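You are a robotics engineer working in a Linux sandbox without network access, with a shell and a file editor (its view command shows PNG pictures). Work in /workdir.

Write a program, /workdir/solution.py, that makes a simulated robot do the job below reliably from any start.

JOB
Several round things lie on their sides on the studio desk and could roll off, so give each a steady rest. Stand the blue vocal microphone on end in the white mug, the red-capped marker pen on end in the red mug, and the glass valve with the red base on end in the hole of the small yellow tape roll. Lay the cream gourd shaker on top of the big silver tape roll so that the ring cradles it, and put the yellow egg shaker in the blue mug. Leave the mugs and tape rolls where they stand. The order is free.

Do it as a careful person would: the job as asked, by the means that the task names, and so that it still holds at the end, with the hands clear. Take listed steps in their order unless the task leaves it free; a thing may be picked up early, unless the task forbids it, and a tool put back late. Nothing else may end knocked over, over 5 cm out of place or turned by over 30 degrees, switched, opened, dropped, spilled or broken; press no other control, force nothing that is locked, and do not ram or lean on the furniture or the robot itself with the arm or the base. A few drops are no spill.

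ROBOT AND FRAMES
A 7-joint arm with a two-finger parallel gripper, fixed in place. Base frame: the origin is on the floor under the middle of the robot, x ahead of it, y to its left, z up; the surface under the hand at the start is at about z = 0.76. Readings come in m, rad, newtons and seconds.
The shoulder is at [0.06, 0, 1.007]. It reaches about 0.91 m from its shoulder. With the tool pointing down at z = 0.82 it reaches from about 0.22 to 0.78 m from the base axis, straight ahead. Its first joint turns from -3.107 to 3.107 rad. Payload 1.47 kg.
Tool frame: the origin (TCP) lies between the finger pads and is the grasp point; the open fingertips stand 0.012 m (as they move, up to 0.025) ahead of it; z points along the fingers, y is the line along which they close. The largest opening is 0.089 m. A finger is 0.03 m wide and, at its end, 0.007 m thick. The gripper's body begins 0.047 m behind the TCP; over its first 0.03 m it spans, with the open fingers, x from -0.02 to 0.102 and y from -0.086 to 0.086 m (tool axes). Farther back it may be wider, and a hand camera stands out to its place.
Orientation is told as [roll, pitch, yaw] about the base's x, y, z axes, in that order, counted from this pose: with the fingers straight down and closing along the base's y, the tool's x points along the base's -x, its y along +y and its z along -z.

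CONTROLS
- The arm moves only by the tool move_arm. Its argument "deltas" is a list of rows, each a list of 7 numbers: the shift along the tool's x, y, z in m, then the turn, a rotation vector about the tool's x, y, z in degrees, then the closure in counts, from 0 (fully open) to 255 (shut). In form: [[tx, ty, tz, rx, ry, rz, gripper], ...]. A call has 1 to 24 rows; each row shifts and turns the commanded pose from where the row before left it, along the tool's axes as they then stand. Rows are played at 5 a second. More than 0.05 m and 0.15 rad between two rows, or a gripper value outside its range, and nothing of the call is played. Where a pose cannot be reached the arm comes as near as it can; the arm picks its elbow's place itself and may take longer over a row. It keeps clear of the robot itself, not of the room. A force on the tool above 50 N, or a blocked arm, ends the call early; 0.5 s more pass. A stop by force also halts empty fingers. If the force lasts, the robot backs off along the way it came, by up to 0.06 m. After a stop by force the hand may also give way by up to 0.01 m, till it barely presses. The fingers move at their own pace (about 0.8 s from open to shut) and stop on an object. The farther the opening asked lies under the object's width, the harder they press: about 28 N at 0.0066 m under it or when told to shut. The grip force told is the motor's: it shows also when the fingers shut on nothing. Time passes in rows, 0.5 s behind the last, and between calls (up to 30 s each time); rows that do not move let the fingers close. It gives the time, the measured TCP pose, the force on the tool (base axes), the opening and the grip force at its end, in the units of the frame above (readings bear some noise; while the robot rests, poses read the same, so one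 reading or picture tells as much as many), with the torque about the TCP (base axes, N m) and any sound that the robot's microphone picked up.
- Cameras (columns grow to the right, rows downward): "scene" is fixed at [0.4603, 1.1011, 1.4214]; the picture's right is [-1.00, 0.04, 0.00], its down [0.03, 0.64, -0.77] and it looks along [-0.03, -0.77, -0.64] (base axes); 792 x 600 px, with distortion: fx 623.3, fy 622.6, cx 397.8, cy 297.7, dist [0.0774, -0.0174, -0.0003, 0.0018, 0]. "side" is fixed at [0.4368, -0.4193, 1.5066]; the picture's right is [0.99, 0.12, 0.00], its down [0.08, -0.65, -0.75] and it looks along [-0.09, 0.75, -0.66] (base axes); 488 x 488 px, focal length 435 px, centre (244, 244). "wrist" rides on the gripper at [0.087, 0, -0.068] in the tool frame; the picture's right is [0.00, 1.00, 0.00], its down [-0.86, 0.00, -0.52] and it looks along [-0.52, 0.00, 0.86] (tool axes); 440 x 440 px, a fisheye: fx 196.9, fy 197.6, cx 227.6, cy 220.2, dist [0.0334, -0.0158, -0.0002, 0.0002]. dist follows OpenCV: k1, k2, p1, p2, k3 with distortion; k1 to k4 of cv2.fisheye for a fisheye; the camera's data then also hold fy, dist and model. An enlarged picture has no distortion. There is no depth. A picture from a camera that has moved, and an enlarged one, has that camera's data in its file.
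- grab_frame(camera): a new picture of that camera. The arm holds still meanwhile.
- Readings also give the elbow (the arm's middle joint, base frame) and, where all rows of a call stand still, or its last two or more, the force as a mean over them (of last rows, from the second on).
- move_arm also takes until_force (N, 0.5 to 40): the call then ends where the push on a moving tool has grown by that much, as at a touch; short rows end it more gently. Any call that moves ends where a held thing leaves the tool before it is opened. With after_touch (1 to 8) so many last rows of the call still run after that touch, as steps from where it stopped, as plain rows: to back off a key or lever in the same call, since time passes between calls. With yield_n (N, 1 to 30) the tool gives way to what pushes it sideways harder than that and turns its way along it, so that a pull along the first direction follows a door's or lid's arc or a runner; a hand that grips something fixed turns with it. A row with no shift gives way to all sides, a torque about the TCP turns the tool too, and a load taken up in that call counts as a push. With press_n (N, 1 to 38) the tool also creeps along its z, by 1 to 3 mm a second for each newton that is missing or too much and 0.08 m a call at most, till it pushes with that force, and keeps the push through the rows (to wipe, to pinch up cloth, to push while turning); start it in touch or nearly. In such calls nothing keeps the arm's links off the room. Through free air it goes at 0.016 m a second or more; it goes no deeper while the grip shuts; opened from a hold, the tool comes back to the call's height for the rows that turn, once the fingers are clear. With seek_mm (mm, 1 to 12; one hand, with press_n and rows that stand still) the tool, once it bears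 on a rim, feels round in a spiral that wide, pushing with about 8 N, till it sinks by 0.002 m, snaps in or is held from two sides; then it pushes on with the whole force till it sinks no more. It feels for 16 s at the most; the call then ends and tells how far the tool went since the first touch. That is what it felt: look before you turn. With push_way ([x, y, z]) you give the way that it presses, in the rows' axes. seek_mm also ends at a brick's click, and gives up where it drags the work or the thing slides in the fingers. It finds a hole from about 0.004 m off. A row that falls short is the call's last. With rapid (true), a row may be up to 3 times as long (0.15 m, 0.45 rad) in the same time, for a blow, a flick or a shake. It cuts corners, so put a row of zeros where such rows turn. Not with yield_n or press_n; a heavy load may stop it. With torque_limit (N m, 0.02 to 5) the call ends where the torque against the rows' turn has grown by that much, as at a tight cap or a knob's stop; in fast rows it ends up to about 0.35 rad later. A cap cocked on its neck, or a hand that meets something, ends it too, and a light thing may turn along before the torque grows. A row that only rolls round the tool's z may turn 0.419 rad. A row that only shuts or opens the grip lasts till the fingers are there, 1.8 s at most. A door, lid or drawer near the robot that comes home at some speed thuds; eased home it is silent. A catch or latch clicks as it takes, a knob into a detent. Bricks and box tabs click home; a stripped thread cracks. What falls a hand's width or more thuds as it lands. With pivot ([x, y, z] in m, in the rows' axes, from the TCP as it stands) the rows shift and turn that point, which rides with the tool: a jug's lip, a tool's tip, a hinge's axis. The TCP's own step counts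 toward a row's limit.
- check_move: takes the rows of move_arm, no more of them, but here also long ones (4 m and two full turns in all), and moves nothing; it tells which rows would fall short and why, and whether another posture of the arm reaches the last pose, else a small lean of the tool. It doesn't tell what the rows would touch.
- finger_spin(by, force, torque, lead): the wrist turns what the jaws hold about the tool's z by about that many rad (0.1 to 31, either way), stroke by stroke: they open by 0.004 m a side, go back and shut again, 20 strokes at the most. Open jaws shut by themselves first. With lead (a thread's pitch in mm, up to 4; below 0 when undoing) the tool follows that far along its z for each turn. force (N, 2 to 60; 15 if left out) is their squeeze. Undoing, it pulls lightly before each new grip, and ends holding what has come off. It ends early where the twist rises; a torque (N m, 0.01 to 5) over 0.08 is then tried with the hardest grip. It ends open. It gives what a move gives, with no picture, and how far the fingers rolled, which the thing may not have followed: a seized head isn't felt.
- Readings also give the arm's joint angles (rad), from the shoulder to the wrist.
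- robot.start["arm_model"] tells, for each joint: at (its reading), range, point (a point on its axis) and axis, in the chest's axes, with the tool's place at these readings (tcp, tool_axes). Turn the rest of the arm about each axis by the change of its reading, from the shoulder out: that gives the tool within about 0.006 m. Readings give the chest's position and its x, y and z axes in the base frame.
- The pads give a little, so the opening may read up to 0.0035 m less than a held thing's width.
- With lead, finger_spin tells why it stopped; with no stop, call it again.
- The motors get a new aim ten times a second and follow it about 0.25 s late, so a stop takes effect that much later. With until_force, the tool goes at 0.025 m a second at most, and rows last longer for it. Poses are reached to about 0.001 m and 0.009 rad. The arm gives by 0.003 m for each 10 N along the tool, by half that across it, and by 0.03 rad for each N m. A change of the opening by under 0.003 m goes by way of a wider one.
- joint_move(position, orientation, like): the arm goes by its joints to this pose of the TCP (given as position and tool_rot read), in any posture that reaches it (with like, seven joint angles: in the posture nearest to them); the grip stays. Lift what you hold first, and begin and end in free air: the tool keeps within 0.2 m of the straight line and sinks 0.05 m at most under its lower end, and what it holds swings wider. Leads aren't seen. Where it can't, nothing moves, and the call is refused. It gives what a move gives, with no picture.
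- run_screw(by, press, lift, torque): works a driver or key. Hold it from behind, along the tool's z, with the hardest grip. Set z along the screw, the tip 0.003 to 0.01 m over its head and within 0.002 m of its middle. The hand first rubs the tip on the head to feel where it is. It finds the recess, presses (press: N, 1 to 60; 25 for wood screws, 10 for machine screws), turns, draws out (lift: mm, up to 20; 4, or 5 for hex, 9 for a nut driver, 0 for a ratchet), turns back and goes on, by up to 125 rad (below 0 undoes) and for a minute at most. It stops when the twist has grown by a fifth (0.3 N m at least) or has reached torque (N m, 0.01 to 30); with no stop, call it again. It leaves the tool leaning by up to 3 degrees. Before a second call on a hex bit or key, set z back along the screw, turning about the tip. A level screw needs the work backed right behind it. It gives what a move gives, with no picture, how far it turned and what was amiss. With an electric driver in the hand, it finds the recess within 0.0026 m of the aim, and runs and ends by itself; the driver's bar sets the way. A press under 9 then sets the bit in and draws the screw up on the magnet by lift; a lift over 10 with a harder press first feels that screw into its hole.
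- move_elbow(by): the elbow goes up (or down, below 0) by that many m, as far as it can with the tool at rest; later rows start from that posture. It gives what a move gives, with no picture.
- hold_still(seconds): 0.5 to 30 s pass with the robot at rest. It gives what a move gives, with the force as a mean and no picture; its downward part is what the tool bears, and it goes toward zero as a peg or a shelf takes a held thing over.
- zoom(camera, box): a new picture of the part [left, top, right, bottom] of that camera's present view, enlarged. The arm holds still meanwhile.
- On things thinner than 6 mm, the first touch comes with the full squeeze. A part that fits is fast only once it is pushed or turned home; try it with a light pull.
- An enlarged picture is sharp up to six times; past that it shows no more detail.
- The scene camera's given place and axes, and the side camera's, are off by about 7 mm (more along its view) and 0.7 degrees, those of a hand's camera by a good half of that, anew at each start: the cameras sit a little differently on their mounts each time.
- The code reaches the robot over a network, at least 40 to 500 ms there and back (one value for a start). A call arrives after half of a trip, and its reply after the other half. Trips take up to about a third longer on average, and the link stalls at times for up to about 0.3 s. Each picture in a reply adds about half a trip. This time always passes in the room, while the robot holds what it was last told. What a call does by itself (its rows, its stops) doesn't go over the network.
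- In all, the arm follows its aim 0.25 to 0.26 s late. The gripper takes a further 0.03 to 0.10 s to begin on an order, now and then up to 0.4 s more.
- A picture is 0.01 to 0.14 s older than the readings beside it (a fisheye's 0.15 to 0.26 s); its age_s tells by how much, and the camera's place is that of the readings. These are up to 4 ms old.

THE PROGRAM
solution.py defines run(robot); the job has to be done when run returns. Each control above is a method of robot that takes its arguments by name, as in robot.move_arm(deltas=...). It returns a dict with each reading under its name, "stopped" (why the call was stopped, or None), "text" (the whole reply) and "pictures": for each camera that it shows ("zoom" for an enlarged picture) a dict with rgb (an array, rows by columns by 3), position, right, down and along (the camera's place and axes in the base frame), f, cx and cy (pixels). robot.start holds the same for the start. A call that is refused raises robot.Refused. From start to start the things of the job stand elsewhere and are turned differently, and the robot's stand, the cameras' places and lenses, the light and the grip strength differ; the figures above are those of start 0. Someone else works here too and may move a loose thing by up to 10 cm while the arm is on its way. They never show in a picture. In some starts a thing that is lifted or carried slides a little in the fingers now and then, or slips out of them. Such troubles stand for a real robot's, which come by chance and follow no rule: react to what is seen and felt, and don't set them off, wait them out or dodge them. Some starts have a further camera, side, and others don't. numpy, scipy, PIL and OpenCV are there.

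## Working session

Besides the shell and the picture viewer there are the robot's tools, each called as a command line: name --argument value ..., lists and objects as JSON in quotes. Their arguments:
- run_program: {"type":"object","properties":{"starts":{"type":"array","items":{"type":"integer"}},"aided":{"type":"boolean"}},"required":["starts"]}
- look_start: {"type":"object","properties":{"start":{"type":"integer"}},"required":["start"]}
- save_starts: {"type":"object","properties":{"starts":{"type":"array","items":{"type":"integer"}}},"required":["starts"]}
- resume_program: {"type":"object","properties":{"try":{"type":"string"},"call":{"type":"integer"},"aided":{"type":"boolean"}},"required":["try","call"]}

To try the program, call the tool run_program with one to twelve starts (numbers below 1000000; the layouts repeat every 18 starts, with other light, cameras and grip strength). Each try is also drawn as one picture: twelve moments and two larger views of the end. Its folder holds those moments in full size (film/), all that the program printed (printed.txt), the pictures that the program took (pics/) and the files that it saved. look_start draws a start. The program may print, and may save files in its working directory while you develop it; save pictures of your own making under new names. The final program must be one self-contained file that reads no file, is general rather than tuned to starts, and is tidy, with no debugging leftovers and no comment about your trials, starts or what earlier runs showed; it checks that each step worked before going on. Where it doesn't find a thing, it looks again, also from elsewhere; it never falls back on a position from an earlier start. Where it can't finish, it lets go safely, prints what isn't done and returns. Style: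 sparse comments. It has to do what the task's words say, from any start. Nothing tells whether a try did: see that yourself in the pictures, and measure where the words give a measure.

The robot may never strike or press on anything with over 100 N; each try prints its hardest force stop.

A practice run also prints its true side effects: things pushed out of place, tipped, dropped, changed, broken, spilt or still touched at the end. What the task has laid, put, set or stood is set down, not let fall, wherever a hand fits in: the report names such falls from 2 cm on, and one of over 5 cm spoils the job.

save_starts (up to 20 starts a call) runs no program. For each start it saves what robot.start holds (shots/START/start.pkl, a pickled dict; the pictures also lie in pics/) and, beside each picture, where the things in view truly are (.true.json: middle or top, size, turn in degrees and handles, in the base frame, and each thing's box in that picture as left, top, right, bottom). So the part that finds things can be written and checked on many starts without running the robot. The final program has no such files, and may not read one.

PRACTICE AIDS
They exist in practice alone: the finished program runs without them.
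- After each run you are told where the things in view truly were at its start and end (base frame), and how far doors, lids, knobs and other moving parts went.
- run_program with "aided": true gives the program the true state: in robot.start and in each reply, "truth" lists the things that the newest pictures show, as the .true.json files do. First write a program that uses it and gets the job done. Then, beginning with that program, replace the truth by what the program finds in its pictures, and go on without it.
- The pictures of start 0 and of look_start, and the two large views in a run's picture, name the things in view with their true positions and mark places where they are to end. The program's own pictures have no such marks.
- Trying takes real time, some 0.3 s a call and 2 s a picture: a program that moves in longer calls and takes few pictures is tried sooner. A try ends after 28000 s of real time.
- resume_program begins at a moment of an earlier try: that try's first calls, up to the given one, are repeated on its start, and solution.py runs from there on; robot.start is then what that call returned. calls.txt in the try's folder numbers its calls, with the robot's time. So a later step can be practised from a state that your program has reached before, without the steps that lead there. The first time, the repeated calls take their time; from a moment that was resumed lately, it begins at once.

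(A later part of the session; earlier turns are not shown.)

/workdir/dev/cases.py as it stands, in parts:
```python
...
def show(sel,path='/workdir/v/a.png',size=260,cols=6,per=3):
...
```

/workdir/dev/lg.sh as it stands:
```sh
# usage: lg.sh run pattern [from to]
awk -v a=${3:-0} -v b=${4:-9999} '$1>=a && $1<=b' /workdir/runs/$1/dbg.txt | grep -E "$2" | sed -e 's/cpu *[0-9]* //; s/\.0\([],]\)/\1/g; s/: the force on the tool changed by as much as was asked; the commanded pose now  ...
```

run_program --starts '[101,102,103,104,105,106,107,108,109,110,111,112]' --aided true

```text
start 101: the program ran to its end; ended at 306 s after 179 calls; force stops 0; side effects: none; picture: runs/023_start101/film.png
truly, at the start (base frame, m): gourd shaker middle [0.774, 0.053, 0.795], turned -176.0 degrees; duct tape middle [0.474, 0.03, 0.784], turned 16.0 degrees; egg shaker middle [0.157, 0.46, 0.781], turned -148.0 degrees; mug middle [0.492, 0.665, 0.807], turned 45.0 degrees; marker pen middle [0.37, 0.648, 0.769], turned -135.0 degrees; mug middle [0.339, 0.253, 0.807], turned -12.0 degrees; vocal microphone middle [0.496, 0.518, 0.784], turned -62.0 degrees; mug middle [0.703, 0.38, 0.807], turned 167.0 degrees; amplifier valve middle [0.247, 0.367, 0.775], turned 139.0 degrees; insulating tape middle [0.525, 0.367, 0.769], turned 44.0 degrees
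truly, at the end (base frame, m): gourd shaker middle [0.476, 0.027, 0.841], turned 95.0 degrees; duct tape middle [0.474, 0.031, 0.784], turned 16.0 degrees; egg shaker middle [0.471, 0.66, 0.788], turned 131.0 degrees; mug middle [0.488, 0.664, 0.807], turned 45.0 degrees; marker pen middle [0.321, 0.256, 0.834], turned -55.0 degrees; mug middle [0.339, 0.253, 0.807], turned -12.0 degrees; vocal microphone middle [0.717, 0.377, 0.872], turned 66.0 degrees; mug middle [0.703, 0.38, 0.807], turned 167.0 degrees; amplifier valve middle [0.527, 0.366, 0.807], turned 42.0 degrees; insulating tape middle [0.525, 0.367, 0.769], turned 44.0 degrees
truly, parts that move: keyboard c six key turns from 0 (shut) to 2 (open) degrees: -0 at the start, -0 to -0 on the way, -0 at the end; keyboard b five key turns from 0 (shut) to 2 (open) degrees: -0 at the start, -0 to -0 on the way, -0 at the end; transport remote save button slides from 0 (shut) to 4 (open) mm: -0 at the start, -0 to -0 on the way, -0 at the end; keyboard a five key turns from 0 (shut) to 2 (open) degrees: -0 at the start, -0 to -0 on the way, -0 at the end; keyboard a sharp five key turns from 0 (shut) to 2 (open) degrees: -0 at the start, -0 to -0 on the way, -0 at the end; transport remote record button slides from 0 (shut) to 4 (open) mm: -0 at the start, -0 to -0 on the way, -0 at the end; transport remote tempo knob turns from 0 (shut) to 270 (open) degrees: 180 at the start, 180 to 180 on the way, 180 at the end; transport remote play button slides from 0 (shut) to 4 (open) mm: -0 at the start, -0 to -0 on the way, -0 at the end
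All five things are at rest.
wall 364s cpu 45s calls 179 rss 216MB

start 102: the program ran to its end; ended at 377 s after 210 calls; force stops 0; side effects: none; picture: runs/023_start102/film.png
truly, at the start (base frame, m): gourd shaker middle [0.677, 0.158, 0.795], turned 51.0 degrees; duct tape middle [0.412, 0.158, 0.784], turned -98.0 degrees; egg shaker middle [0.078, 0.465, 0.781], turned 170.0 degrees; mug middle [0.49, 0.667, 0.807], turned 45.0 degrees; marker pen middle [0.256, 0.563, 0.769], turned -69.0 degrees; mug middle [0.27, 0.228, 0.807], turned -125.0 degrees; vocal microphone middle [0.525, 0.476, 0.784], turned -131.0 degrees; mug middle [0.716, 0.377, 0.807], turned -75.0 degrees; amplifier valve middle [0.406, 0.397, 0.775], turned 152.0 degrees; insulating tape middle [0.534, 0.315, 0.769], turned -135.0 degrees; right gooseneck lamp switch middle [0.597, -0.01, 0.789], turned to 38.0 degrees (shut 0.0, open 38.0)
truly, at the end (base frame, m): gourd shaker middle [0.409, 0.16, 0.842], turned -3.0 degrees; duct tape middle [0.412, 0.158, 0.784], turned -98.0 degrees; egg shaker middle [0.472, 0.659, 0.788], turned 154.0 degrees; mug middle [0.489, 0.666, 0.807], turned 45.0 degrees; marker pen middle [0.283, 0.242, 0.834], turned 107.0 degrees; mug middle [0.27, 0.228, 0.807], turned -125.0 degrees; vocal microphone middle [0.705, 0.402, 0.872], turned 65.0 degrees; mug middle [0.716, 0.377, 0.807], turned -75.0 degrees; amplifier valve middle [0.53, 0.313, 0.807], turned 30.0 degrees; insulating tape middle [0.531, 0.312, 0.769], turned -154.0 degrees
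truly, parts that move: right gooseneck lamp switch turns from 0 (shut) to 38 (open) degrees: 38 at the start, 38 to 38 on the way, 38 at the end; transport remote save button slides from 0 (shut) to 4 (open) mm: -0 at the start, -0 to -0 on the way, -0 at the end; transport remote tempo knob turns from 0 (shut) to 270 (open) degrees: 180 at the start, 180 to 180 on the way, 180 at the end; transport remote record button slides from 0 (shut) to 4 (open) mm: -0 at the start, -0 to -0 on the way, -0 at the end; transport remote play button slides from 0 (shut) to 4 (open) mm: -0 at the start, -0 to -0 on the way, -0 at the end; desk writing board slides from 0 (shut) to 320 (open) mm: 0 at the start, 0 to 0 on the way, 0 at the end; keyboard c six key turns from 0 (shut) to 2 (open) degrees: -0 at the start, -0 to -0 on the way, -0 at the end; transport remote stop button slides from 0 (shut) to 4 (open) mm: -0 at the start, -0 to -0 on the way, -0 at the end
Trouble: the fingers missed the pen
All five things are at rest.
wall 440s cpu 56s calls 210 rss 216MB

start 103: the program ran to its end; ended at 326 s after 212 calls; force stops 0; side effects: none; picture: runs/023_start103/film.png
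truly, at the start (base frame, m): gourd shaker middle [0.822, 0.022, 0.795], turned -150.0 degrees; duct tape middle [0.418, 0.105, 0.784], turned 156.0 degrees; egg shaker middle [0.349, 0.575, 0.781], turned 112.0 degrees; mug middle [0.478, 0.636, 0.807], turned -121.0 degrees; marker pen middle [0.391, 0.486, 0.769], turned -135.0 degrees; mug middle [0.231, 0.286, 0.807], turned -165.0 degrees; vocal microphone middle [0.547, 0.553, 0.784], turned 139.0 degrees; mug middle [0.717, 0.338, 0.807], turned -104.0 degrees; amplifier valve middle [0.417, 0.413, 0.775], turned 138.0 degrees; insulating tape middle [0.494, 0.288, 0.769], turned 119.0 degrees
truly, at the end (base frame, m): gourd shaker middle [0.417, 0.105, 0.843], turned -72.0 degrees; duct tape middle [0.418, 0.105, 0.784], turned 156.0 degrees; egg shaker middle [0.486, 0.658, 0.788], turned 115.0 degrees; mug middle [0.477, 0.636, 0.807], turned -120.0 degrees; marker pen middle [0.25, 0.291, 0.834], turned 159.0 degrees; mug middle [0.231, 0.286, 0.807], turned -165.0 degrees; vocal microphone middle [0.72, 0.356, 0.872], turned 53.0 degrees; mug middle [0.717, 0.338, 0.807], turned -104.0 degrees; amplifier valve middle [0.495, 0.288, 0.807], turned 18.0 degrees; insulating tape middle [0.494, 0.288, 0.769], turned 119.0 degrees
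truly, parts that move: right gooseneck lamp switch turns from 0 (shut) to 38 (open) degrees: 38 at the start, 38 to 38 on the way, 38 at the end; desk writing board slides from 0 (shut) to 320 (open) mm: 0 at the start, 0 to 0 on the way, 0 at the end; keyboard c six key turns from 0 (shut) to 2 (open) degrees: -0 at the start, -0 to -0 on the way, -0 at the end; keyboard b five key turns from 0 (shut) to 2 (open) degrees: -0 at the start, -0 to -0 on the way, -0 at the end; transport remote save button slides from 0 (shut) to 4 (open) mm: -0 at the start, -0 to -0 on the way, -0 at the end; transport remote record button slides from 0 (shut) to 4 (open) mm: -0 at the start, -0 to -0 on the way, -0 at the end; transport remote tempo knob turns from 0 (shut) to 270 (open) degrees: 180 at the start, 180 to 180 on the way, 180 at the end; transport remote play button slides from 0 (shut) to 4 (open) mm: -0 at the start, -0 to -0 on the way, -0 at the end
REFUSED joint_move it found no way there; nothing moved
All five things are at rest.
wall 384s cpu 45s calls 212 rss 218MB

start 104: the program ran to its end; ended at 299 s after 207 calls; force stops 0; side effects: none; picture: runs/023_start104/film.png
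truly, at the start (base frame, m): gourd shaker middle [0.607, 0.192, 0.795], turned 94.0 degrees; duct tape middle [0.45, 0.103, 0.784], turned -160.0 degrees; egg shaker middle [0.344, 0.568, 0.781], turned 5.0 degrees; mug middle [0.489, 0.682, 0.807], turned 20.0 degrees; marker pen middle [0.412, 0.52, 0.769], turned 58.0 degrees; mug middle [0.328, 0.298, 0.807], turned 122.0 degrees; vocal microphone middle [0.557, 0.529, 0.784], turned -58.0 degrees; mug middle [0.753, 0.383, 0.807], turned 118.0 degrees; amplifier valve middle [0.409, 0.388, 0.775], turned 130.0 degrees; insulating tape middle [0.554, 0.337, 0.769], turned 26.0 degrees
truly, at the end (base frame, m): gourd shaker middle [0.448, 0.1, 0.842], turned 85.0 degrees; duct tape middle [0.45, 0.103, 0.784], turned -160.0 degrees; egg shaker middle [0.468, 0.68, 0.788], turned -28.0 degrees; mug middle [0.489, 0.682, 0.807], turned 20.0 degrees; marker pen middle [0.34, 0.282, 0.834], turned -75.0 degrees; mug middle [0.328, 0.298, 0.807], turned 122.0 degrees; vocal microphone middle [0.762, 0.366, 0.872], turned 66.0 degrees; mug middle [0.753, 0.383, 0.807], turned 118.0 degrees; amplifier valve middle [0.552, 0.337, 0.807], turned 29.0 degrees; insulating tape middle [0.554, 0.337, 0.769], turned 26.0 degrees
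truly, parts that move: keyboard c six key turns from 0 (shut) to 2 (open) degrees: -0 at the start, -0 to -0 on the way, -0 at the end; keyboard b five key turns from 0 (shut) to 2 (open) degrees: -0 at the start, -0 to -0 on the way, -0 at the end; keyboard a five key turns from 0 (shut) to 2 (open) degrees: -0 at the start, -0 to -0 on the way, -0 at the end; keyboard a sharp five key turns from 0 (shut) to 2 (open) degrees: -0 at the start, -0 to -0 on the way, -0 at the end; transport remote save button slides from 0 (shut) to 4 (open) mm: -0 at the start, -0 to -0 on the way, -0 at the end; transport remote record button slides from 0 (shut) to 4 (open) mm: -0 at the start, -0 to -0 on the way, -0 at the end; transport remote tempo knob turns from 0 (shut) to 270 (open) degrees: 180 at the start, 180 to 180 on the way, 180 at the end; transport remote play button slides from 0 (shut) to 4 (open) mm: -0 at the start, -0 to -0 on the way, -0 at the end
Trouble: the fingers missed the pen
REFUSED joint_move it found no way there; nothing moved
All five things are at rest.
wall 364s cpu 50s calls 207 rss 220MB

start 105: the program ran to its end; ended at 370 s after 242 calls; force stops 0; side effects: none; picture: runs/023_start105/film.png
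truly, at the start (base frame, m): gourd shaker middle [0.697, 0.011, 0.795], turned 65.0 degrees; duct tape middle [0.489, 0.036, 0.784], turned 115.0 degrees; egg shaker middle [0.251, 0.377, 0.781], turned 95.0 degrees; mug middle [0.551, 0.605, 0.807], turned 45.0 degrees; marker pen middle [0.437, 0.522, 0.769], turned -7.0 degrees; mug middle [0.331, 0.196, 0.807], turned 27.0 degrees; vocal microphone middle [0.557, 0.402, 0.784], turned 145.0 degrees; mug middle [0.783, 0.304, 0.807], turned 106.0 degrees; amplifier valve middle [0.362, 0.337, 0.775], turned -112.0 degrees; insulating tape middle [0.595, 0.253, 0.769], turned -135.0 degrees
truly, at the end (base frame, m): gourd shaker middle [0.491, 0.04, 0.841], turned 48.0 degrees; duct tape middle [0.489, 0.036, 0.784], turned 115.0 degrees; egg shaker middle [0.541, 0.592, 0.788], turned 128.0 degrees; mug middle [0.548, 0.602, 0.807], turned 45.0 degrees; marker pen middle [0.318, 0.186, 0.834], turned -101.0 degrees; mug middle [0.331, 0.196, 0.807], turned 27.0 degrees; vocal microphone middle [0.786, 0.287, 0.872], turned 54.0 degrees; mug middle [0.783, 0.304, 0.807], turned 106.0 degrees; amplifier valve middle [0.594, 0.253, 0.807], turned 49.0 degrees; insulating tape middle [0.595, 0.253, 0.769], turned -135.0 degrees
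truly, parts that move: keyboard c six key turns from 0 (shut) to 2 (open) degrees: -0 at the start, -0 to -0 on the way, -0 at the end; transport remote save button slides from 0 (shut) to 4 (open) mm: -0 at the start, -0 to -0 on the way, -0 at the end; keyboard b five key turns from 0 (shut) to 2 (open) degrees: -0 at the start, -0 to -0 on the way, -0 at the end; transport remote record button slides from 0 (shut) to 4 (open) mm: -0 at the start, -0 to -0 on the way, -0 at the end; keyboard a sharp five key turns from 0 (shut) to 2 (open) degrees: -0 at the start, -0 to -0 on the way, -0 at the end; transport remote tempo knob turns from 0 (shut) to 270 (open) degrees: 180 at the start, 180 to 180 on the way, 180 at the end; right gooseneck lamp switch turns from 0 (shut) to 38 (open) degrees: 38 at the start, 38 to 38 on the way, 38 at the end; transport remote play button slides from 0 (shut) to 4 (open) mm: -0 at the start, -0 to -0 on the way, -0 at the end
Trouble: the held thing left the tool; the commanded pose is now the measured one
Trouble: the valve slipped out
All five things are at rest.
wall 443s cpu 65s calls 242 rss 206MB

start 106: the program ran to its end; ended at 293 s after 191 calls; force stops 0; side effects: none; picture: runs/023_start106/film.png
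truly, at the start (base frame, m): gourd shaker middle [0.807, 0.054, 0.795], turned -76.0 degrees; duct tape middle [0.424, 0.112, 0.784], turned -72.0 degrees; egg shaker middle [0.135, 0.383, 0.781], turned -14.0 degrees; mug middle [0.464, 0.692, 0.807], turned 45.0 degrees; marker pen middle [0.364, 0.593, 0.769], turned -119.0 degrees; mug middle [0.327, 0.263, 0.807], turned 34.0 degrees; vocal microphone middle [0.496, 0.584, 0.784], turned 128.0 degrees; mug middle [0.68, 0.259, 0.807], turned -69.0 degrees; amplifier valve middle [0.339, 0.432, 0.775], turned 80.0 degrees; insulating tape middle [0.615, 0.371, 0.769], turned -51.0 degrees
truly, at the end (base frame, m): gourd shaker middle [0.42, 0.108, 0.841], turned -144.0 degrees; duct tape middle [0.424, 0.112, 0.784], turned -72.0 degrees; egg shaker middle [0.454, 0.683, 0.788], turned -24.0 degrees; mug middle [0.464, 0.692, 0.807], turned 45.0 degrees; marker pen middle [0.312, 0.251, 0.834], turned -55.0 degrees; mug middle [0.327, 0.263, 0.807], turned 34.0 degrees; vocal microphone middle [0.671, 0.279, 0.872], turned 25.0 degrees; mug middle [0.68, 0.259, 0.807], turned -69.0 degrees; amplifier valve middle [0.617, 0.372, 0.807], turned 40.0 degrees; insulating tape middle [0.616, 0.371, 0.769], turned -51.0 degrees
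truly, parts that move: desk writing board slides from 0 (shut) to 320 (open) mm: 0 at the start, 0 to 0 on the way, 0 at the end; keyboard c six key turns from 0 (shut) to 2 (open) degrees: -0 at the start, -0 to -0 on the way, -0 at the end; keyboard b five key turns from 0 (shut) to 2 (open) degrees: -0 at the start, -0 to -0 on the way, -0 at the end; keyboard a sharp five key turns from 0 (shut) to 2 (open) degrees: -0 at the start, -0 to -0 on the way, -0 at the end; transport remote save button slides from 0 (shut) to 4 (open) mm: -0 at the start, -0 to -0 on the way, -0 at the end; transport remote record button slides from 0 (shut) to 4 (open) mm: -0 at the start, -0 to -0 on the way, -0 at the end; transport remote play button slides from 0 (shut) to 4 (open) mm: -0 at the start, -0 to -0 on the way, -0 at the end; transport remote tempo knob turns from 0 (shut) to 270 (open) degrees: 180 at the start, 180 to 180 on the way, 180 at the end
All five things are at rest.
wall 349s cpu 43s calls 191 rss 221MB

start 107: the program ran to its end; ended at 252 s after 191 calls; force stops 0; side effects: none; picture: runs/023_start107/film.png
truly, at the start (base frame, m): gourd shaker middle [0.701, 0.153, 0.795], turned 4.0 degrees; duct tape middle [0.504, -0.001, 0.784], turned 153.0 degrees; egg shaker middle [0.159, 0.401, 0.781], turned -54.0 degrees; mug middle [0.56, 0.587, 0.807], turned 14.0 degrees; marker pen middle [0.401, 0.511, 0.769], turned -10.0 degrees; mug middle [0.314, 0.275, 0.807], turned 17.0 degrees; vocal microphone middle [0.577, 0.416, 0.784], turned -29.0 degrees; mug middle [0.788, 0.33, 0.807], turned 17.0 degrees; amplifier valve middle [0.432, 0.332, 0.775], turned -135.0 degrees; insulating tape middle [0.573, 0.276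, 0.769], turned -135.0 degrees
truly, at the end (base frame, m): gourd shaker middle [0.5, -0.002, 0.842], turned -1.0 degrees; duct tape middle [0.504, -0.001, 0.784], turned 153.0 degrees; egg shaker middle [0.546, 0.572, 0.788], turned -37.0 degrees; mug middle [0.56, 0.587, 0.807], turned 14.0 degrees; marker pen middle [0.295, 0.271, 0.834], turned -67.0 degrees; mug middle [0.314, 0.275, 0.807], turned 17.0 degrees; vocal microphone middle [0.769, 0.325, 0.872], turned 66.0 degrees; mug middle [0.789, 0.33, 0.807], turned 17.0 degrees; amplifier valve middle [0.572, 0.277, 0.807], turned 41.0 degrees; insulating tape middle [0.571, 0.276, 0.769], turned -135.0 degrees
truly, parts that move: right gooseneck lamp switch turns from 0 (shut) to 38 (open) degrees: 38 at the start, 38 to 38 on the way, 38 at the end; desk writing board slides from 0 (shut) to 320 (open) mm: 0 at the start, 0 to 0 on the way, 0 at the end; keyboard c six key turns from 0 (shut) to 2 (open) degrees: -0 at the start, -0 to -0 on the way, -0 at the end; transport remote save button slides from 0 (shut) to 4 (open) mm: -0 at the start, -0 to -0 on the way, -0 at the end; keyboard b five key turns from 0 (shut) to 2 (open) degrees: -0 at the start, -0 to -0 on the way, -0 at the end; transport remote record button slides from 0 (shut) to 4 (open) mm: -0 at the start, -0 to -0 on the way, -0 at the end; transport remote tempo knob turns from 0 (shut) to 270 (open) degrees: 180 at the start, 180 to 180 on the way, 180 at the end; transport remote play button slides from 0 (shut) to 4 (open) mm: -0 at the start, -0 to -0 on the way, -0 at the end
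All five things are at rest.
wall 351s cpu 50s calls 191 rss 219MB

start 108: the program ran to its end; ended at 386 s after 251 calls; force stops 0; side effects: none; picture: runs/023_start108/film.png
truly, at the start (base frame, m): gourd shaker middle [0.591, 0.084, 0.795], turned 128.0 degrees; duct tape middle [0.469, 0.249, 0.784], turned 99.0 degrees; egg shaker middle [0.171, 0.395, 0.781], turned -160.0 degrees; mug middle [0.523, 0.704, 0.807], turned 45.0 degrees; marker pen middle [0.428, 0.603, 0.769], turned 135.0 degrees; mug middle [0.264, 0.35, 0.807], turned 45.0 degrees; vocal microphone middle [0.549, 0.54, 0.784], turned -35.0 degrees; mug middle [0.773, 0.392, 0.807], turned -83.0 degrees; amplifier valve middle [0.342, 0.53, 0.775], turned 99.0 degrees; insulating tape middle [0.551, 0.369, 0.769], turned -34.0 degrees
truly, at the end (base frame, m): gourd shaker middle [0.472, 0.25, 0.842], turned 155.0 degrees; duct tape middle [0.469, 0.249, 0.784], turned 99.0 degrees; egg shaker middle [0.511, 0.688, 0.793], turned 138.0 degrees; mug middle [0.522, 0.703, 0.807], turned 46.0 degrees; marker pen middle [0.252, 0.335, 0.834], turned -157.0 degrees; mug middle [0.264, 0.35, 0.807], turned 45.0 degrees; vocal microphone middle [0.766, 0.41, 0.872], turned 83.0 degrees; mug middle [0.773, 0.392, 0.807], turned -83.0 degrees; amplifier valve middle [0.552, 0.369, 0.807], turned 41.0 degrees; insulating tape middle [0.551, 0.369, 0.769], turned -34.0 degrees
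truly, parts that move: right gooseneck lamp switch turns from 0 (shut) to 38 (open) degrees: 38 at the start, 38 to 38 on the way, 38 at the end; desk writing board slides from 0 (shut) to 320 (open) mm: 0 at the start, 0 to 0 on the way, 0 at the end; keyboard c six key turns from 0 (shut) to 2 (open) degrees: -0 at the start, -0 to -0 on the way, -0 at the end; keyboard b five key turns from 0 (shut) to 2 (open) degrees: -0 at the start, -0 to -0 on the way, -0 at the end; transport remote save button slides from 0 (shut) to 4 (open) mm: -0 at the start, -0 to -0 on the way, -0 at the end; transport remote record button slides from 0 (shut) to 4 (open) mm: -0 at the start, -0 to -0 on the way, -0 at the end; transport remote tempo knob turns from 0 (shut) to 270 (open) degrees: 180 at the start, 180 to 180 on the way, 180 at the end; transport remote play button slides from 0 (shut) to 4 (open) mm: -0 at the start, -0 to -0 on the way, -0 at the end
Trouble: the egg slid out to the fingertips
Trouble: the held thing left the tool; the commanded pose is now the measured one
All five things are at rest.
wall 450s cpu 68s calls 251 rss 223MB

start 109: the program ran to its end; ended at 363 s after 221 calls; force stops 0; side effects: none; picture: runs/023_start109/film.png
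truly, at the start (base frame, m): gourd shaker middle [0.829, 0.068, 0.795], turned 115.0 degrees; duct tape middle [0.515, 0.04, 0.784], turned 134.0 degrees; egg shaker middle [0.307, 0.34, 0.781], turned -97.0 degrees; mug middle [0.549, 0.608, 0.807], turned 45.0 degrees; marker pen middle [0.322, 0.463, 0.769], turned -21.0 degrees; mug middle [0.364, 0.19, 0.807], turned 21.0 degrees; vocal microphone middle [0.573, 0.421, 0.784], turned -128.0 degrees; mug middle [0.765, 0.305, 0.807], turned 20.0 degrees; amplifier valve middle [0.423, 0.321, 0.775], turned 126.0 degrees; insulating tape middle [0.593, 0.256, 0.769], turned -135.0 degrees; desk writing board middle [0.463, 0.381, 0.679], slid to 0.0 (shut 0.0, open 0.32)
truly, at the end (base frame, m): gourd shaker middle [0.515, 0.033, 0.842], turned 48.0 degrees; duct tape middle [0.515, 0.04, 0.784], turned 134.0 degrees; egg shaker middle [0.532, 0.596, 0.788], turned 116.0 degrees; mug middle [0.547, 0.605, 0.807], turned 46.0 degrees; marker pen middle [0.346, 0.182, 0.834], turned -104.0 degrees; mug middle [0.364, 0.19, 0.807], turned 21.0 degrees; vocal microphone middle [0.746, 0.298, 0.872], turned 54.0 degrees; mug middle [0.765, 0.305, 0.807], turned 20.0 degrees; amplifier valve middle [0.593, 0.256, 0.807], turned 29.0 degrees; insulating tape middle [0.593, 0.256, 0.769], turned -135.0 degrees
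truly, parts that move: desk writing board slides from 0 (shut) to 320 (open) mm: 0 at the start, 0 to 0 on the way, 0 at the end; right gooseneck lamp switch turns from 0 (shut) to 38 (open) degrees: 38 at the start, 38 to 38 on the way, 38 at the end; transport remote save button slides from 0 (shut) to 4 (open) mm: -0 at the start, -0 to -0 on the way, -0 at the end; transport remote record button slides from 0 (shut) to 4 (open) mm: -0 at the start, -0 to -0 on the way, -0 at the end; transport remote tempo knob turns from 0 (shut) to 270 (open) degrees: 180 at the start, 180 to 180 on the way, 180 at the end; transport remote play button slides from 0 (shut) to 4 (open) mm: -0 at the start, -0 to -0 on the way, -0 at the end; keyboard c six key turns from 0 (shut) to 2 (open) degrees: -0 at the start, -0 to -0 on the way, -0 at the end; keyboard b five key turns from 0 (shut) to 2 (open) degrees: -0 at the start, -0 to -0 on the way, -0 at the end
Trouble: the fingers missed the egg
All five things are at rest.
wall 412s cpu 54s calls 221 rss 220MB

start 110: the program ran to its end; ended at 422 s after 262 calls; force stops 0; side effects: none; picture: runs/023_start110/film.png
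truly, at the start (base frame, m): gourd shaker middle [0.385, -0.373, 0.795], turned -82.0 degrees; duct tape middle [0.416, -0.181, 0.784], turned -96.0 degrees; egg shaker middle [0.523, 0.133, 0.781], turned -67.0 degrees; mug middle [0.873, 0.17, 0.807], turned 0.0 degrees; marker pen middle [0.741, 0.177, 0.769], turned 135.0 degrees; mug middle [0.432, 0.011, 0.807], turned -156.0 degrees; vocal microphone middle [0.811, 0.023, 0.784], turned -105.0 degrees; mug middle [0.773, -0.241, 0.807], turned 157.0 degrees; amplifier valve middle [0.407, 0.162, 0.775], turned 163.0 degrees; insulating tape middle [0.652, -0.089, 0.769], turned -167.0 degrees; desk writing board middle [0.596, -0.008, 0.679], slid to 0.0 (shut 0.0, open 0.32)
truly, at the end (base frame, m): gourd shaker middle [0.416, -0.185, 0.842], turned -84.0 degrees; duct tape middle [0.416, -0.181, 0.784], turned -96.0 degrees; egg shaker middle [0.857, 0.166, 0.788], turned -59.0 degrees; mug middle [0.872, 0.17, 0.807], turned 1.0 degrees; marker pen middle [0.441, 0.015, 0.834], turned -137.0 degrees; mug middle [0.432, 0.011, 0.807], turned -156.0 degrees; vocal microphone middle [0.787, -0.247, 0.872], turned 30.0 degrees; mug middle [0.773, -0.241, 0.807], turned 157.0 degrees; amplifier valve middle [0.651, -0.078, 0.808], turned -140.0 degrees; insulating tape middle [0.65, -0.087, 0.769], turned -167.0 degrees
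truly, parts that move: desk writing board slides from 0 (shut) to 320 (open) mm: 0 at the start, 0 to 0 on the way, 0 at the end; right gooseneck lamp switch turns from 0 (shut) to 38 (open) degrees: 38 at the start, 38 to 38 on the way, 38 at the end; keyboard c six key turns from 0 (shut) to 2 (open) degrees: -0 at the start, -0 to -0 on the way, -0 at the end; keyboard b five key turns from 0 (shut) to 2 (open) degrees: -0 at the start, -0 to -0 on the way, -0 at the end; keyboard a five key turns from 0 (shut) to 2 (open) degrees: -0 at the start, -0 to -0 on the way, -0 at the end; keyboard a sharp five key turns from 0 (shut) to 2 (open) degrees: -0 at the start, -0 to -0 on the way, -0 at the end; transport remote save button slides from 0 (shut) to 4 (open) mm: -0 at the start, -0 to -0 on the way, -0 at the end; transport remote record button slides from 0 (shut) to 4 (open) mm: -0 at the start, -0 to -0 on the way, -0 at the end
Trouble: the valve has slid in the fingers
All five things are at rest.
wall 481s cpu 65s calls 262 rss 223MB

start 111: the program ran to its end; ended at 281 s after 220 calls; force stops 0; side effects: none; picture: runs/023_start111/film.png
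truly, at the start (base frame, m): gourd shaker middle [0.781, 0.052, 0.795], turned -49.0 degrees; duct tape middle [0.427, 0.079, 0.784], turned 14.0 degrees; egg shaker middle [0.196, 0.316, 0.781], turned -39.0 degrees; mug middle [0.478, 0.592, 0.807], turned -49.0 degrees; marker pen middle [0.414, 0.516, 0.769], turned 106.0 degrees; mug middle [0.326, 0.173, 0.807], turned 46.0 degrees; vocal microphone middle [0.616, 0.458, 0.784], turned -25.0 degrees; mug middle [0.742, 0.24, 0.807], turned 42.0 degrees; amplifier valve middle [0.39, 0.361, 0.775], turned 86.0 degrees; insulating tape middle [0.573, 0.275, 0.769], turned -135.0 degrees
truly, at the end (base frame, m): gourd shaker middle [0.427, 0.08, 0.843], turned -96.0 degrees; duct tape middle [0.427, 0.079, 0.784], turned 14.0 degrees; egg shaker middle [0.469, 0.608, 0.788], turned -31.0 degrees; mug middle [0.478, 0.592, 0.807], turned -49.0 degrees; marker pen middle [0.316, 0.159, 0.834], turned -113.0 degrees; mug middle [0.326, 0.173, 0.807], turned 46.0 degrees; vocal microphone middle [0.725, 0.231, 0.872], turned 53.0 degrees; mug middle [0.742, 0.24, 0.807], turned 42.0 degrees; amplifier valve middle [0.574, 0.276, 0.807], turned 30.0 degrees; insulating tape middle [0.573, 0.275, 0.769], turned -135.0 degrees
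truly, parts that move: right gooseneck lamp switch turns from 0 (shut) to 38 (open) degrees: 38 at the start, 38 to 38 on the way, 38 at the end; desk writing board slides from 0 (shut) to 320 (open) mm: 0 at the start, 0 to 0 on the way, 0 at the end; keyboard c six key turns from 0 (shut) to 2 (open) degrees: -0 at the start, -0 to -0 on the way, -0 at the end; transport remote save button slides from 0 (shut) to 4 (open) mm: -0 at the start, -0 to -0 on the way, -0 at the end; keyboard b five key turns from 0 (shut) to 2 (open) degrees: -0 at the start, -0 to -0 on the way, -0 at the end; transport remote record button slides from 0 (shut) to 4 (open) mm: -0 at the start, -0 to -0 on the way, -0 at the end; transport remote tempo knob turns from 0 (shut) to 270 (open) degrees: 180 at the start, 180 to 180 on the way, 180 at the end; transport remote play button slides from 0 (shut) to 4 (open) mm: -0 at the start, -0 to -0 on the way, -0 at the end
Trouble: the fingers missed the egg
All five things are at rest.
wall 364s cpu 54s calls 220 rss 222MB

start 112: the program ran to its end; ended at 286 s after 211 calls; force stops 0; side effects: none; picture: runs/023_start112/film.png
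truly, at the start (base frame, m): gourd shaker middle [0.779, -0.021, 0.795], turned 88.0 degrees; duct tape middle [0.609, 0.047, 0.784], turned 67.0 degrees; egg shaker middle [0.42, 0.194, 0.781], turned -29.0 degrees; mug middle [0.33, 0.396, 0.807], turned 90.0 degrees; marker pen middle [0.273, 0.23, 0.769], turned 91.0 degrees; mug middle [0.452, -0.11, 0.807], turned -172.0 degrees; vocal microphone middle [0.526, 0.312, 0.784], turned -113.0 degrees; mug middle [0.745, 0.345, 0.807], turned -43.0 degrees; amplifier valve middle [0.451, 0.063, 0.775], turned -157.0 degrees; insulating tape middle [0.61, 0.178, 0.769], turned -90.0 degrees
truly, at the end (base frame, m): gourd shaker middle [0.61, 0.045, 0.842], turned 96.0 degrees; duct tape middle [0.609, 0.047, 0.784], turned 67.0 degrees; egg shaker middle [0.329, 0.38, 0.788], turned -16.0 degrees; mug middle [0.33, 0.396, 0.807], turned 91.0 degrees; marker pen middle [0.468, -0.108, 0.834], turned -70.0 degrees; mug middle [0.452, -0.11, 0.807], turned -172.0 degrees; vocal microphone middle [0.733, 0.357, 0.872], turned 150.0 degrees; mug middle [0.745, 0.345, 0.807], turned -43.0 degrees; amplifier valve middle [0.612, 0.178, 0.807], turned 54.0 degrees; insulating tape middle [0.61, 0.178, 0.769], turned -90.0 degrees
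truly, parts that move: keyboard c six key turns from 0 (shut) to 2 (open) degrees: -0 at the start, -0 to -0 on the way, -0 at the end; keyboard b five key turns from 0 (shut) to 2 (open) degrees: -0 at the start, -0 to -0 on the way, -0 at the end; keyboard a five key turns from 0 (shut) to 2 (open) degrees: -0 at the start, -0 to -0 on the way, -0 at the end; keyboard a sharp five key turns from 0 (shut) to 2 (open) degrees: -0 at the start, -0 to -0 on the way, -0 at the end; keyboard g five key turns from 0 (shut) to 2 (open) degrees: -0 at the start, -0 to -0 on the way, -0 at the end; transport remote save button slides from 0 (shut) to 4 (open) mm: -0 at the start, -0 to -0 on the way, -0 at the end; transport remote record button slides from 0 (shut) to 4 (open) mm: -0 at the start, -0 to -0 on the way, -0 at the end; right gooseneck lamp switch turns from 0 (shut) to 38 (open) degrees: 38 at the start, 38 to 38 on the way, 38 at the end
All five things are at rest.
wall 374s cpu 56s calls 211 rss 223MB
```

```bash
cd /workdir; sh dev/lg.sh 023_start110 '.' 135 300 | cut -c1-210 | grep -v 'stopped: stopped in row'; echo; sh dev/lg.sh 023_start102 '.' 165 300 | cut -c1-250 | grep -v 'stopped: stopped in row'
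```

```text
136  237.6s carry placings cost0.1 tilt60 to go [1,-0,-1] w33.9 [-0.2,0.6,-0,1.4,-1.2,0.8,-1.5]
140  239.0s gauge microphone 0.41 [0.33,0,0.47] moved [-1,0.4,1.9] 0.4deg err[3,-4,2] yaw -56/-60 elev 90/tilt87 z[0.871,1.084] w33.9
140  239.0s find white mug n3 True 0.52 at [790,-250] err[-0,-1,0]
143  244.7s carry placings cost0.1 tilt60 to go [1,0,-1] w33.9 [-0.2,0.6,-0,1.4,-1.3,0.8,-1.5]
145  252.8s lower short 1.5 [0.6,0.6,-2] stopped in row 13
151  260.2s let go
155  261.5s at_rest microphone n3 True True 0.49 off[-0,-1,115] err[3,-4,3] yaw 108/-60 elev 88/tilt88 z[0.766,0.979]
157  270.4s choose valve final cost0.0 tilt30 pitch30 s23 w55 [0.7,0.3,0,2,-0.3,1.3,-0.4]
160  271.6s find valve n2 True 0.66 at [406,161] err[-1,-1,0] yaw 72/73 elev -0/tilt0 z[0.76,0.791]
165  282.3s picked valve w31.2 [-13,0,24.6]
168  288.8s carry placings cost0.1 tilt60 to go [-0,-0,-0] w30.0 [0.2,0.6,-0,1.7,-1.1,1.3,2.3]
172  290.3s gauge valve 0.58 [0.61,0,0] moved [13.2,-0.1,37.3] 49.1deg err[-0,-5,-16] yaw 96/-48 elev 41/tilt122 z[0.81,0.902] w30.0
172  290.3s stow TROUBLE the valve has slid in the fingers
173  293.8s carry TROUBLE no way to put the valve down
176  303.5s set down here
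179  308.4s recovered
192  322.0s find valve n4 True 0.54 at [652,-144] err[2,-1,-10] yaw 91/-73 elev -0/tilt142 z[0.751,0.822]
192  322.0s examine valve [649,-144,776] True 0.54 err[2,-1,-10] yaw 91/-73 elev -0/tilt142 z[0.751,0.822]
192  322.0s sought ('valve',) True
194  335.0s choose valve final cost2.4 tilt40 pitch40 s13 w55 [0.1,0.6,0,1.6,-0.8,1.1,2.1]
197  336.3s find valve n2 True 0.58 at [651,-144] err[1,-1,-10] yaw 92/-73 elev -0/tilt142 z[0.751,0.822]
201  345.5s picked valve w32.2 [1.1,-0,19.4]
205  353.9s carry placings cost0.4 tilt50 to go [-1,-0,0] w32.2 [0.2,0.6,-0,1.7,-1,1.2,-1]
209  355.2s gauge valve 0.49 [0.51,0,0] moved [-0.1,0.2,3.5] 6.5deg err[2,-13,-3] yaw 96/129 elev 83/tilt75 z[0.796,0.901] w32.2
209  355.2s find yellow roll n3 True 0.85 at [652,-89] err[-0,-0,0]
212  361.1s carry placings cost0.3 tilt44 to go [-0,-1,-0] w32.2 [0.1,0.6,-0,1.7,-0.9,1.1,-1]
214  366.2s lower short 4.9 [-1.2,0.6,1.3] stopped in row 10
215  372.5s feel_in nce the first touch: [-0.0003,-0.003,-0.0095] chest position: [0,-0,1.0071] chest axes: [[1,0,0],[0,1,0],[0,0,1]] stopped in row 2: it sank and bears again,or is held fro
221  379.6s let go
225  380.9s at_rest valve n3 False False 0.37 off[-1,-2,49] err[-0,-13,1] yaw 39/130 elev 88/tilt80 z[0.757,0.86]
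232  387.4s at_rest valve n4 True False 0.54 off[-2,9,48] err[-1,-2,0] yaw 114/130 elev 78/tilt80 z[0.757,0.86]
238  395.3s at_rest valve n4 True True 0.53 off[-3,1,50] err[-2,-10,2] yaw 147/130 elev 88/tilt80 z[0.757,0.86]
245  402.3s at_rest egg n5 False False 0.19 off[7,-4,28] err[6,-1,-0] yaw -164/-149 elev -1/tilt42 z[0.749,0.827]
251  408.6s at_rest egg n4 True True 0.70 off[2,-3,28] err[1,-1,-0] yaw -166/-149 elev -2/tilt42 z[0.749,0.827]
253  408.6s at_rest valve n5 True False 0.51 off[-0,9,48] err[0,-2,0] yaw 84/130 elev 75/tilt80 z[0.757,0.86]
259  415.8s at_rest valve n4 True True 0.53 off[-3,1,49] err[-2,-11,1] yaw 152/130 elev 87/tilt80 z[0.757,0.86]
262  421.7s end

166  296.4s at_rest microphone n3 True True 0.37 off[-3,6,113] err[6,1,1] yaw -40/-25 elev 90/tilt88 z[0.766,0.979]
168  306.1s choose valve final cost0.0 tilt20 pitch20 s23 w55 [0.9,0.8,0,1.2,-0.1,1.5,-0.2]
171  307.5s find valve n2 True 0.73 at [406,399] err[-0,2,0] yaw 62/62 elev 0/tilt0 z[0.76,0.791]
175  316.8s picked valve w30.7 [-17.2,0,21.2]
180  325.2s carry placings cost0.0 tilt70 to go [0,0,1] w30.7 [1,0.9,-0,1.3,-1,1.7,2.3]
184  326.6s gauge valve 0.39 [0.41,0,0.36] moved [-1,-1.2,0.1] 1.0deg err[1,1,0] yaw -65/-61 elev 89/tilt89 z[0.797,0.892] w30.7
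184  326.6s find yellow roll n3 True 0.51 at [536,316] err[2,1,0]
185  330.2s carry placings cost0.0 tilt71 to go [-0,-0,-0] w30.7 [1,0.9,-0,1.3,-1,1.7,2.3]
187  334.6s lower short 8.1 [-0.3,-0.3,0.1] stopped in row 7
188  353.3s feel_in  [0.1989,0.2305,1.1343] joints allow a turn about the tool's z of: [0.698,-5.411] the tool went since the first touch: [-0.005,-0.0021,-0.0001] chest position: [0.0002,-0
194  360.7s let go
198  362.0s at_rest valve n3 True True 0.56 off[-4,-2,47] err[1,1,0] yaw 141/-60 elev 89/tilt90 z[0.76,0.855]
205  369.1s at_rest egg n5 True True 0.35 off[-5,0,29] err[0,-2,1] yaw 79/64 elev 1/tilt36 z[0.758,0.819]
207  369.1s at_rest valve n5 True True 0.58 off[-4,-2,47] err[2,1,0] yaw 155/-60 elev 89/tilt90 z[0.76,0.855]
210  376.6s end
```

```bash
cd /workdir; export OPENBLAS_NUM_THREADS=1; python - <<'E'
import sys; sys.path.insert(0,'dev')
from cases import *
t='023_start110'
show([(t,172,'valve'),(t,192,'valve'),(t,209,'valve'),(t,225,'valve'),(t,232,'valve'),(t,238,'valve')],size=230,cols=8,per=4)
E
cat src/c_vision.py | sed -n 95,330p
```

```text
    """For many poses: how well the surface has its colours, whether it is on wood, and how much of it shows."""
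    shape = SHAPES[name]
    toward, side, far, height = facing_axes(centres, axes, picture.position)
    basis = np.stack([axes, toward, side], 1)
    i, s, r = shape.stations(0.014)
    angles = np.radians(np.arange(0, 360, 30) if shape.hollow else [-35, 0, 35])
    keep = shape.colours[i] > 0
    i, s, r = (np.repeat(a[keep], len(angles)) for a in (i, s, r))
    phi = np.resize(angles, len(i))
    points = centres[:, None] + np.stack([s, r * np.cos(phi), r * np.sin(phi)], -1) @ basis
    facing = shape.normals[i, 0] * (far[:, None] * np.cos(phi) - r) + shape.normals[i, 1] * (height[:, None] - s)
    uv = picture.project(points)
    grazing = 0.05 if shape.hollow else 0.2
    weight = ramp(facing / np.hypot(far, height)[:, None] - grazing, 0, 0.45) * np.minimum(shape.lengths[i], 0.014)
    weight *= (shape.normals[i, 0] > -0.9) | (
        (shape.top - s) * far[:, None] < -2 * shape.bore * np.cos(phi) * (height[:, None] - shape.top))
    seen = weight * (picture.covers(uv) if hasty else picture.shows(points, uv, name))
    fits = picture.colour(uv, shape.colours[i]) * seen
    inside = np.ones(len(centres))
    for colour in np.unique(shape.colours[i]):
        part = shape.colours[i] == colour
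        inside *= (fits[:, part].sum(1) + 0.002) / (seen[:, part].sum(1) + 0.003)

    if shape.hollow:
        phi = np.radians(np.arange(-100, 101, 20))
        rim = (shape.radius + 0.01) * np.stack([0 * phi, np.cos(phi), np.sin(phi)], -1)
        around = np.concatenate([rim, [[shape.top, -shape.radius - 0.01, 0]]])
    else:
        s = np.linspace(shape.foot + 0.006, shape.top - 0.006, 7)
        r = shape.radius_at(s) + 0.008
        beyond = 0.008 + 0.5 * shape.radius
        around = np.concatenate([np.stack([s, 0 * s, r], -1), np.stack([s, 0 * s, -r], -1),
                                 [[shape.foot - beyond, 0, 0], [shape.top + beyond, 0, 0]] * 2])
    uv = picture.project(centres[:, None] + around @ basis)
    apart = 1 - 0.75 * picture.colour(uv, shape.key).mean(1)
    on_desk = ramp(picture.colour(uv, WOOD).mean(1), -0.1, 0.4)
    return inside * apart, on_desk, seen.sum(1) / (weight.sum(1) + 1e-9)


def contour(thing, eye, spacing):
    """Points on the edges that an eye sees, the edges' directions, and the colours on their inner side."""
    shape = thing.shape
    toward, side, far, height = facing_axes(thing.centre, thing.axis, eye)

    def radial(phi):
        return np.outer(np.cos(phi), toward) + np.outer(np.sin(phi), side)

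    def facing(i, s, r, phi):
        return shape.normals[i, 0] * (far * np.cos(phi) - r) + shape.normals[i, 1] * (height - s) > 0

    def slope(i, phi):
        return np.outer(shape.normals[i, 0], thing.axis) - shape.normals[i, 1][:, None] * radial(phi)

    parts = []
    i, s, r = shape.stations(spacing)
    cos = (r - shape.normals[i, 1] * (height - s) / np.maximum(shape.normals[i, 0], 1e-6)) / far
    keep = (np.abs(cos) < 0.98) & (shape.normals[i, 0] > 0.1)
    i, s, r, cos = i[keep], s[keep], r[keep], cos[keep]
    for sign in (1, -1):
        phi = sign * np.arccos(cos)
        parts.append((thing.point(s) + r[:, None] * radial(phi), slope(i, phi), -radial(phi), shape.colours[i]))
    for k in range(0 if shape.hollow else 1, len(shape.s) - 1):
        s, r = shape.s[k], shape.r[k]
        phi = np.linspace(0, 2 * np.pi, int(2 * np.pi * r / spacing) + 6, endpoint=False)
        above = facing(k, s, r, phi)
        below = facing(k - 1, s, r, phi) & (k > 0)
        keep = (above | below) if shape.colours[k] != shape.colours[k - 1] else (above != below)
        upper = above & (~below | (shape.colours[k - 1] == 0))
        phi, i, sign = phi[keep], np.where(upper, k, k - 1)[keep], np.where(upper, 1, -1)[keep]
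        parts.append((thing.point(s) + r * radial(phi), radial(phi + np.pi / 2),
                      sign[:, None] * slope(i, phi), shape.colours[i]))
    columns = [np.concatenate(column) for column in zip(*parts)]
    if shape.hollow:
        return columns
    rays = columns[0][:, None] + np.geomspace(0.004, 0.12, 12)[:, None] * unit(eye - columns[0])[:, None]
    s = dot(rays - thing.centre, thing.axis)
    clear = np.all(norm(rays - thing.point(s)) > shape.opaque_at(s) - 0.001, 1)
    return [column[clear] for column in columns]


@dataclass
class Edges:
    points: np.ndarray
    normals: np.ndarray   # how a shift of the point moves its edge, per m
    offsets: np.ndarray   # where the edge was found, in m
    strength: np.ndarray
    pixel: float


def find_edges(thing, picture, reach):
    """Searches across each expected edge, up to `reach` m, for the real one."""
    pixel = norm(thing.centre - picture.position) / picture.focal[0]
    points, tangents, inward, colours = contour(thing, picture.position, max(0.002, 2 * pixel))
    uv = picture.project(points)
    seen = picture.shows(points, uv, thing.name)
    if seen.sum() < 8:
        return None
    points, tangents, inward, colours, uv = (a[seen] for a in (points, tangents, inward, colours, uv))
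    jacobian = (picture.project(points[:, None] + 1e-4 * np.eye(3)) - uv[:, None]) / 1e-4
    along = unit(np.einsum("ni,nij->nj", tangents, jacobian))
    out = along[:, ::-1] * [1, -1]
    out *= np.where(dot(np.einsum("ni,nij->nj", inward, jacobian), out) > 0, -1, 1)[:, None]
    normals = np.einsum("nij,nj->ni", jacobian, out)
    scale = norm(normals)
    width = np.maximum(reach * scale, 1.5)
    steps = np.arange(-int(width.max()) - 4, int(width.max()) + 5)
    line = uv[:, None] + steps[:, None] * out[:, None]
    profile = sum(cv2.remap(picture.rgb, (line + k * along[:, None]).astype(np.float32), None, cv2.INTER_LINEAR,
                            borderMode=cv2.BORDER_REPLICATE) for k in (-1.5, 0, 1.5)) / 3
    change = np.roll(profile, -1, 1) - np.roll(profile, 1, 1)
    mean = (np.roll(profile, -2, 1) + np.roll(profile, 2, 1)) / 2 + 20
    shade = dot(change, unit(mean))
    # A change of tint counts for more than one of brightness, which may be only a shadow.
    response = np.sqrt(0.25 * shade ** 2 + 4 * np.maximum(norm(change) ** 2 - shade ** 2, 0)) / norm(mean)
    peak = (response >= np.roll(response, 1, 1)) & (response > np.roll(response, -1, 1))
    inner = picture.colour(line - 2.5 * out[:, None], colours[:, None])
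    strength = response / (response + 0.06) * (0.4 + 0.6 * inner) * peak * (np.abs(steps) <= width[:, None] + 0.5)
    best = np.argmax(strength * (1 - 0.5 * np.minimum(np.abs(steps) / width[:, None], 1)), 1)
    best = np.clip(best, 1, len(steps) - 2)
    rows = np.arange(len(points))
    a, b, c = (response[rows, best + k] for k in (-1, 0, 1))
    offsets = steps[best] + np.clip(0.5 * (c - a) / np.maximum(2 * b - a - c, 1e-9), -0.5, 0.5)
    return Edges(points, normals / scale[:, None], offsets / scale, strength[rows, best], pixel)


def robust_solve(rows, offsets, strength, noise, spread, reach, shift=0.0):
    """Least squares that discounts stray edges; the unknowns have a prior of `spread` around -shift."""
    x = np.zeros(rows.shape[1])
    for scale in (1.0, 0.6, 0.35, 0.25):
        tolerance = np.maximum(scale * reach, noise)
        weight = strength ** 2 / (1 + ((offsets - rows @ x) / tolerance) ** 2) ** 2 / (3 * tolerance) ** 2
        x = np.linalg.solve((rows.T * weight) @ rows + np.diag(spread ** -2.0),
                            rows.T @ (weight * offsets) - shift / spread ** 2)
    return x


def edge_noise(edges):
    return np.full(len(edges.points), 0.0003 + 0.5 * edges.pixel)


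ON_DESK = (np.eye(3), np.array([0.03, 0.03, 1e-5, 1e-5, 1e-5, 0.5]))


def fit(thing, pictures, reach, freedom=ON_DESK):
    """Moves a thing's outline onto the edges in the pictures. `freedom`: axes, and spreads along and about them."""
    basis, spread = freedom
    shift = np.zeros(6)
    for span in np.geomspace(reach, 0.0012, 6):
        found = [e for e in (find_edges(thing, picture, span) for picture in pictures) if e]
        if not found:
            break
        points, normals, offsets, strength = (np.concatenate([getattr(e, field) for e in found])
                                              for field in ("points", "normals", "offsets", "strength"))
        rows = np.hstack([normals @ basis, np.cross(points - thing.centre, normals) @ basis])
        noise = np.concatenate([edge_noise(e) for e in found])
        step = robust_solve(rows, offsets, strength, noise, spread, span, shift)
        shift += step
        thing = replace(thing, centre=thing.centre + basis @ step[:3], axis=turn(basis @ step[3:]) @ thing.axis)
    return replace(thing, score=match(thing, pictures))


def best_views(scores, seen):
    """The mean score of the two best views, in rows; glare or shade may spoil the others."""
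    order = np.argsort(-scores, 0)
    scores, seen = np.take_along_axis(scores, order, 0), np.take_along_axis(seen, order, 0)
    weight = seen * (0.1 + np.clip((2 - np.cumsum(seen, 0)) / (seen + 1e-9) + 1, 0, 1))
    return np.sum(weight * scores, 0) / np.maximum(weight.sum(0), min(0.4 * len(seen), 2))


def match(thing, pictures):
    """From 0 to 1: how well the pictures show this thing at this pose."""
    slack = 0.0014 if thing.name == "gourd" else 0.0005
    scores, seen = np.zeros((2, len(pictures)))
    for k, picture in enumerate(pictures):
        colour, _, share = colour_score(thing.name, thing.centre[None], thing.axis[None], picture)
        edges = share[0] > 0.15 and find_edges(thing, picture, slack + 0.001)
        if edges:
            near = np.exp(-0.5 * (edges.offsets / (slack + 0.6 * edges.pixel)) ** 2)
            scores[k], seen[k] = np.mean(near * ramp(edges.strength, 0.15, 0.55)) * colour[0] ** 0.35, share[0]
    return float(0.6 * best_views(scores, seen) + 0.4 * np.max(scores * ramp(seen, 0.1, 0.6), initial=0))


def strongest(points, scores, count, apart):
    """Indices of the best points that lie apart from each other."""
    scores, chosen = scores.copy(), []
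    while len(chosen) < count and scores.size and scores.max() > 0:
        chosen.append(np.argmax(scores))
        scores[norm(points - points[chosen[-1]]) < apart] = 0
    return chosen


def grid(low, high, step):
    return np.stack(np.meshgrid(*(np.arange(a, b, step) for a, b in zip(low, high)), indexing="ij"), -1)


def best_poses(name, centres, axes, pictures, freedom, count):
    """Fits the most promising of many poses to the pictures, best first."""
    def promise(rows, hasty):
        colour, on_desk, seen = np.transpose([colour_score(name, centres[rows], axes[rows], picture, hasty)
                                              for picture in pictures], (1, 0, 2))
        return best_views(colour * (on_desk if freedom is ON_DESK else 1), seen)

    rows, places = np.arange(len(centres)), np.hstack([centres, 0.025 * axes])
    size = min(SHAPES[name].radius, 0.02)
    if len(rows) > 600:
        scores = np.concatenate([promise(part, True) for part in np.array_split(rows, len(rows) // 3000 + 1)])
        rows = np.array(strongest(places, scores, 400, 0.4 * size), int)
    picks = strongest(places[rows], promise(rows, False), count, size) if len(rows) else []
    found, reach = [], max(0.008, 0.35 * SHAPES[name].radius)
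    for k in rows[picks]:
        found.append(fit(Thing(name, centres[k], axes[k]), pictures, reach, freedom))
        if len(found) > 1 and max(thing.score for thing in found) > 0.5:
            break
    found.sort(key=lambda thing: -thing.score)
    again = [fit(thing, pictures, reach, freedom) for thing in found[:2] if 0.15 < found[0].score < 0.5]
    return sorted(found + again, key=lambda thing: -thing.score)


def search(name, pictures, middle, span, free=None):
    """Where this thing may rest on the desk, best first. `free` tells which points it can take up."""
    shape = SHAPES[name]
    xy = grid(middle[:2] - span, middle[:2] + span, 0.007 if shape.radius > 0.03 else 0.005).reshape(-1, 2)
    xy = xy[(norm(xy - middle[:2]) < span) & (norm(xy) > 0.15) & (norm(xy) < 1.05)]
    i, s, _ = shape.stations(0.002)
    key = np.median(s[shape.colours[i] == shape.key])
    cells, _ = shape.lying(xy, np.zeros(len(xy)))
    votes, views = np.zeros((2, len(xy)))
    for picture in pictures:
        points = cells
        if shape.hollow:
            out = 0.0 if shape.key == COLOURS.index("grey") else shape.radius - 0.006
            points = cells + key * UP + out * unit(level(picture.position - cells))
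        uv = picture.project(points)
        views += picture.covers(uv)
        votes += picture.covers(uv) * picture.colour(uv, shape.key) * near_desk(picture, uv)
    use = np.flatnonzero(votes > 0.28 * np.maximum(views, 1))
```

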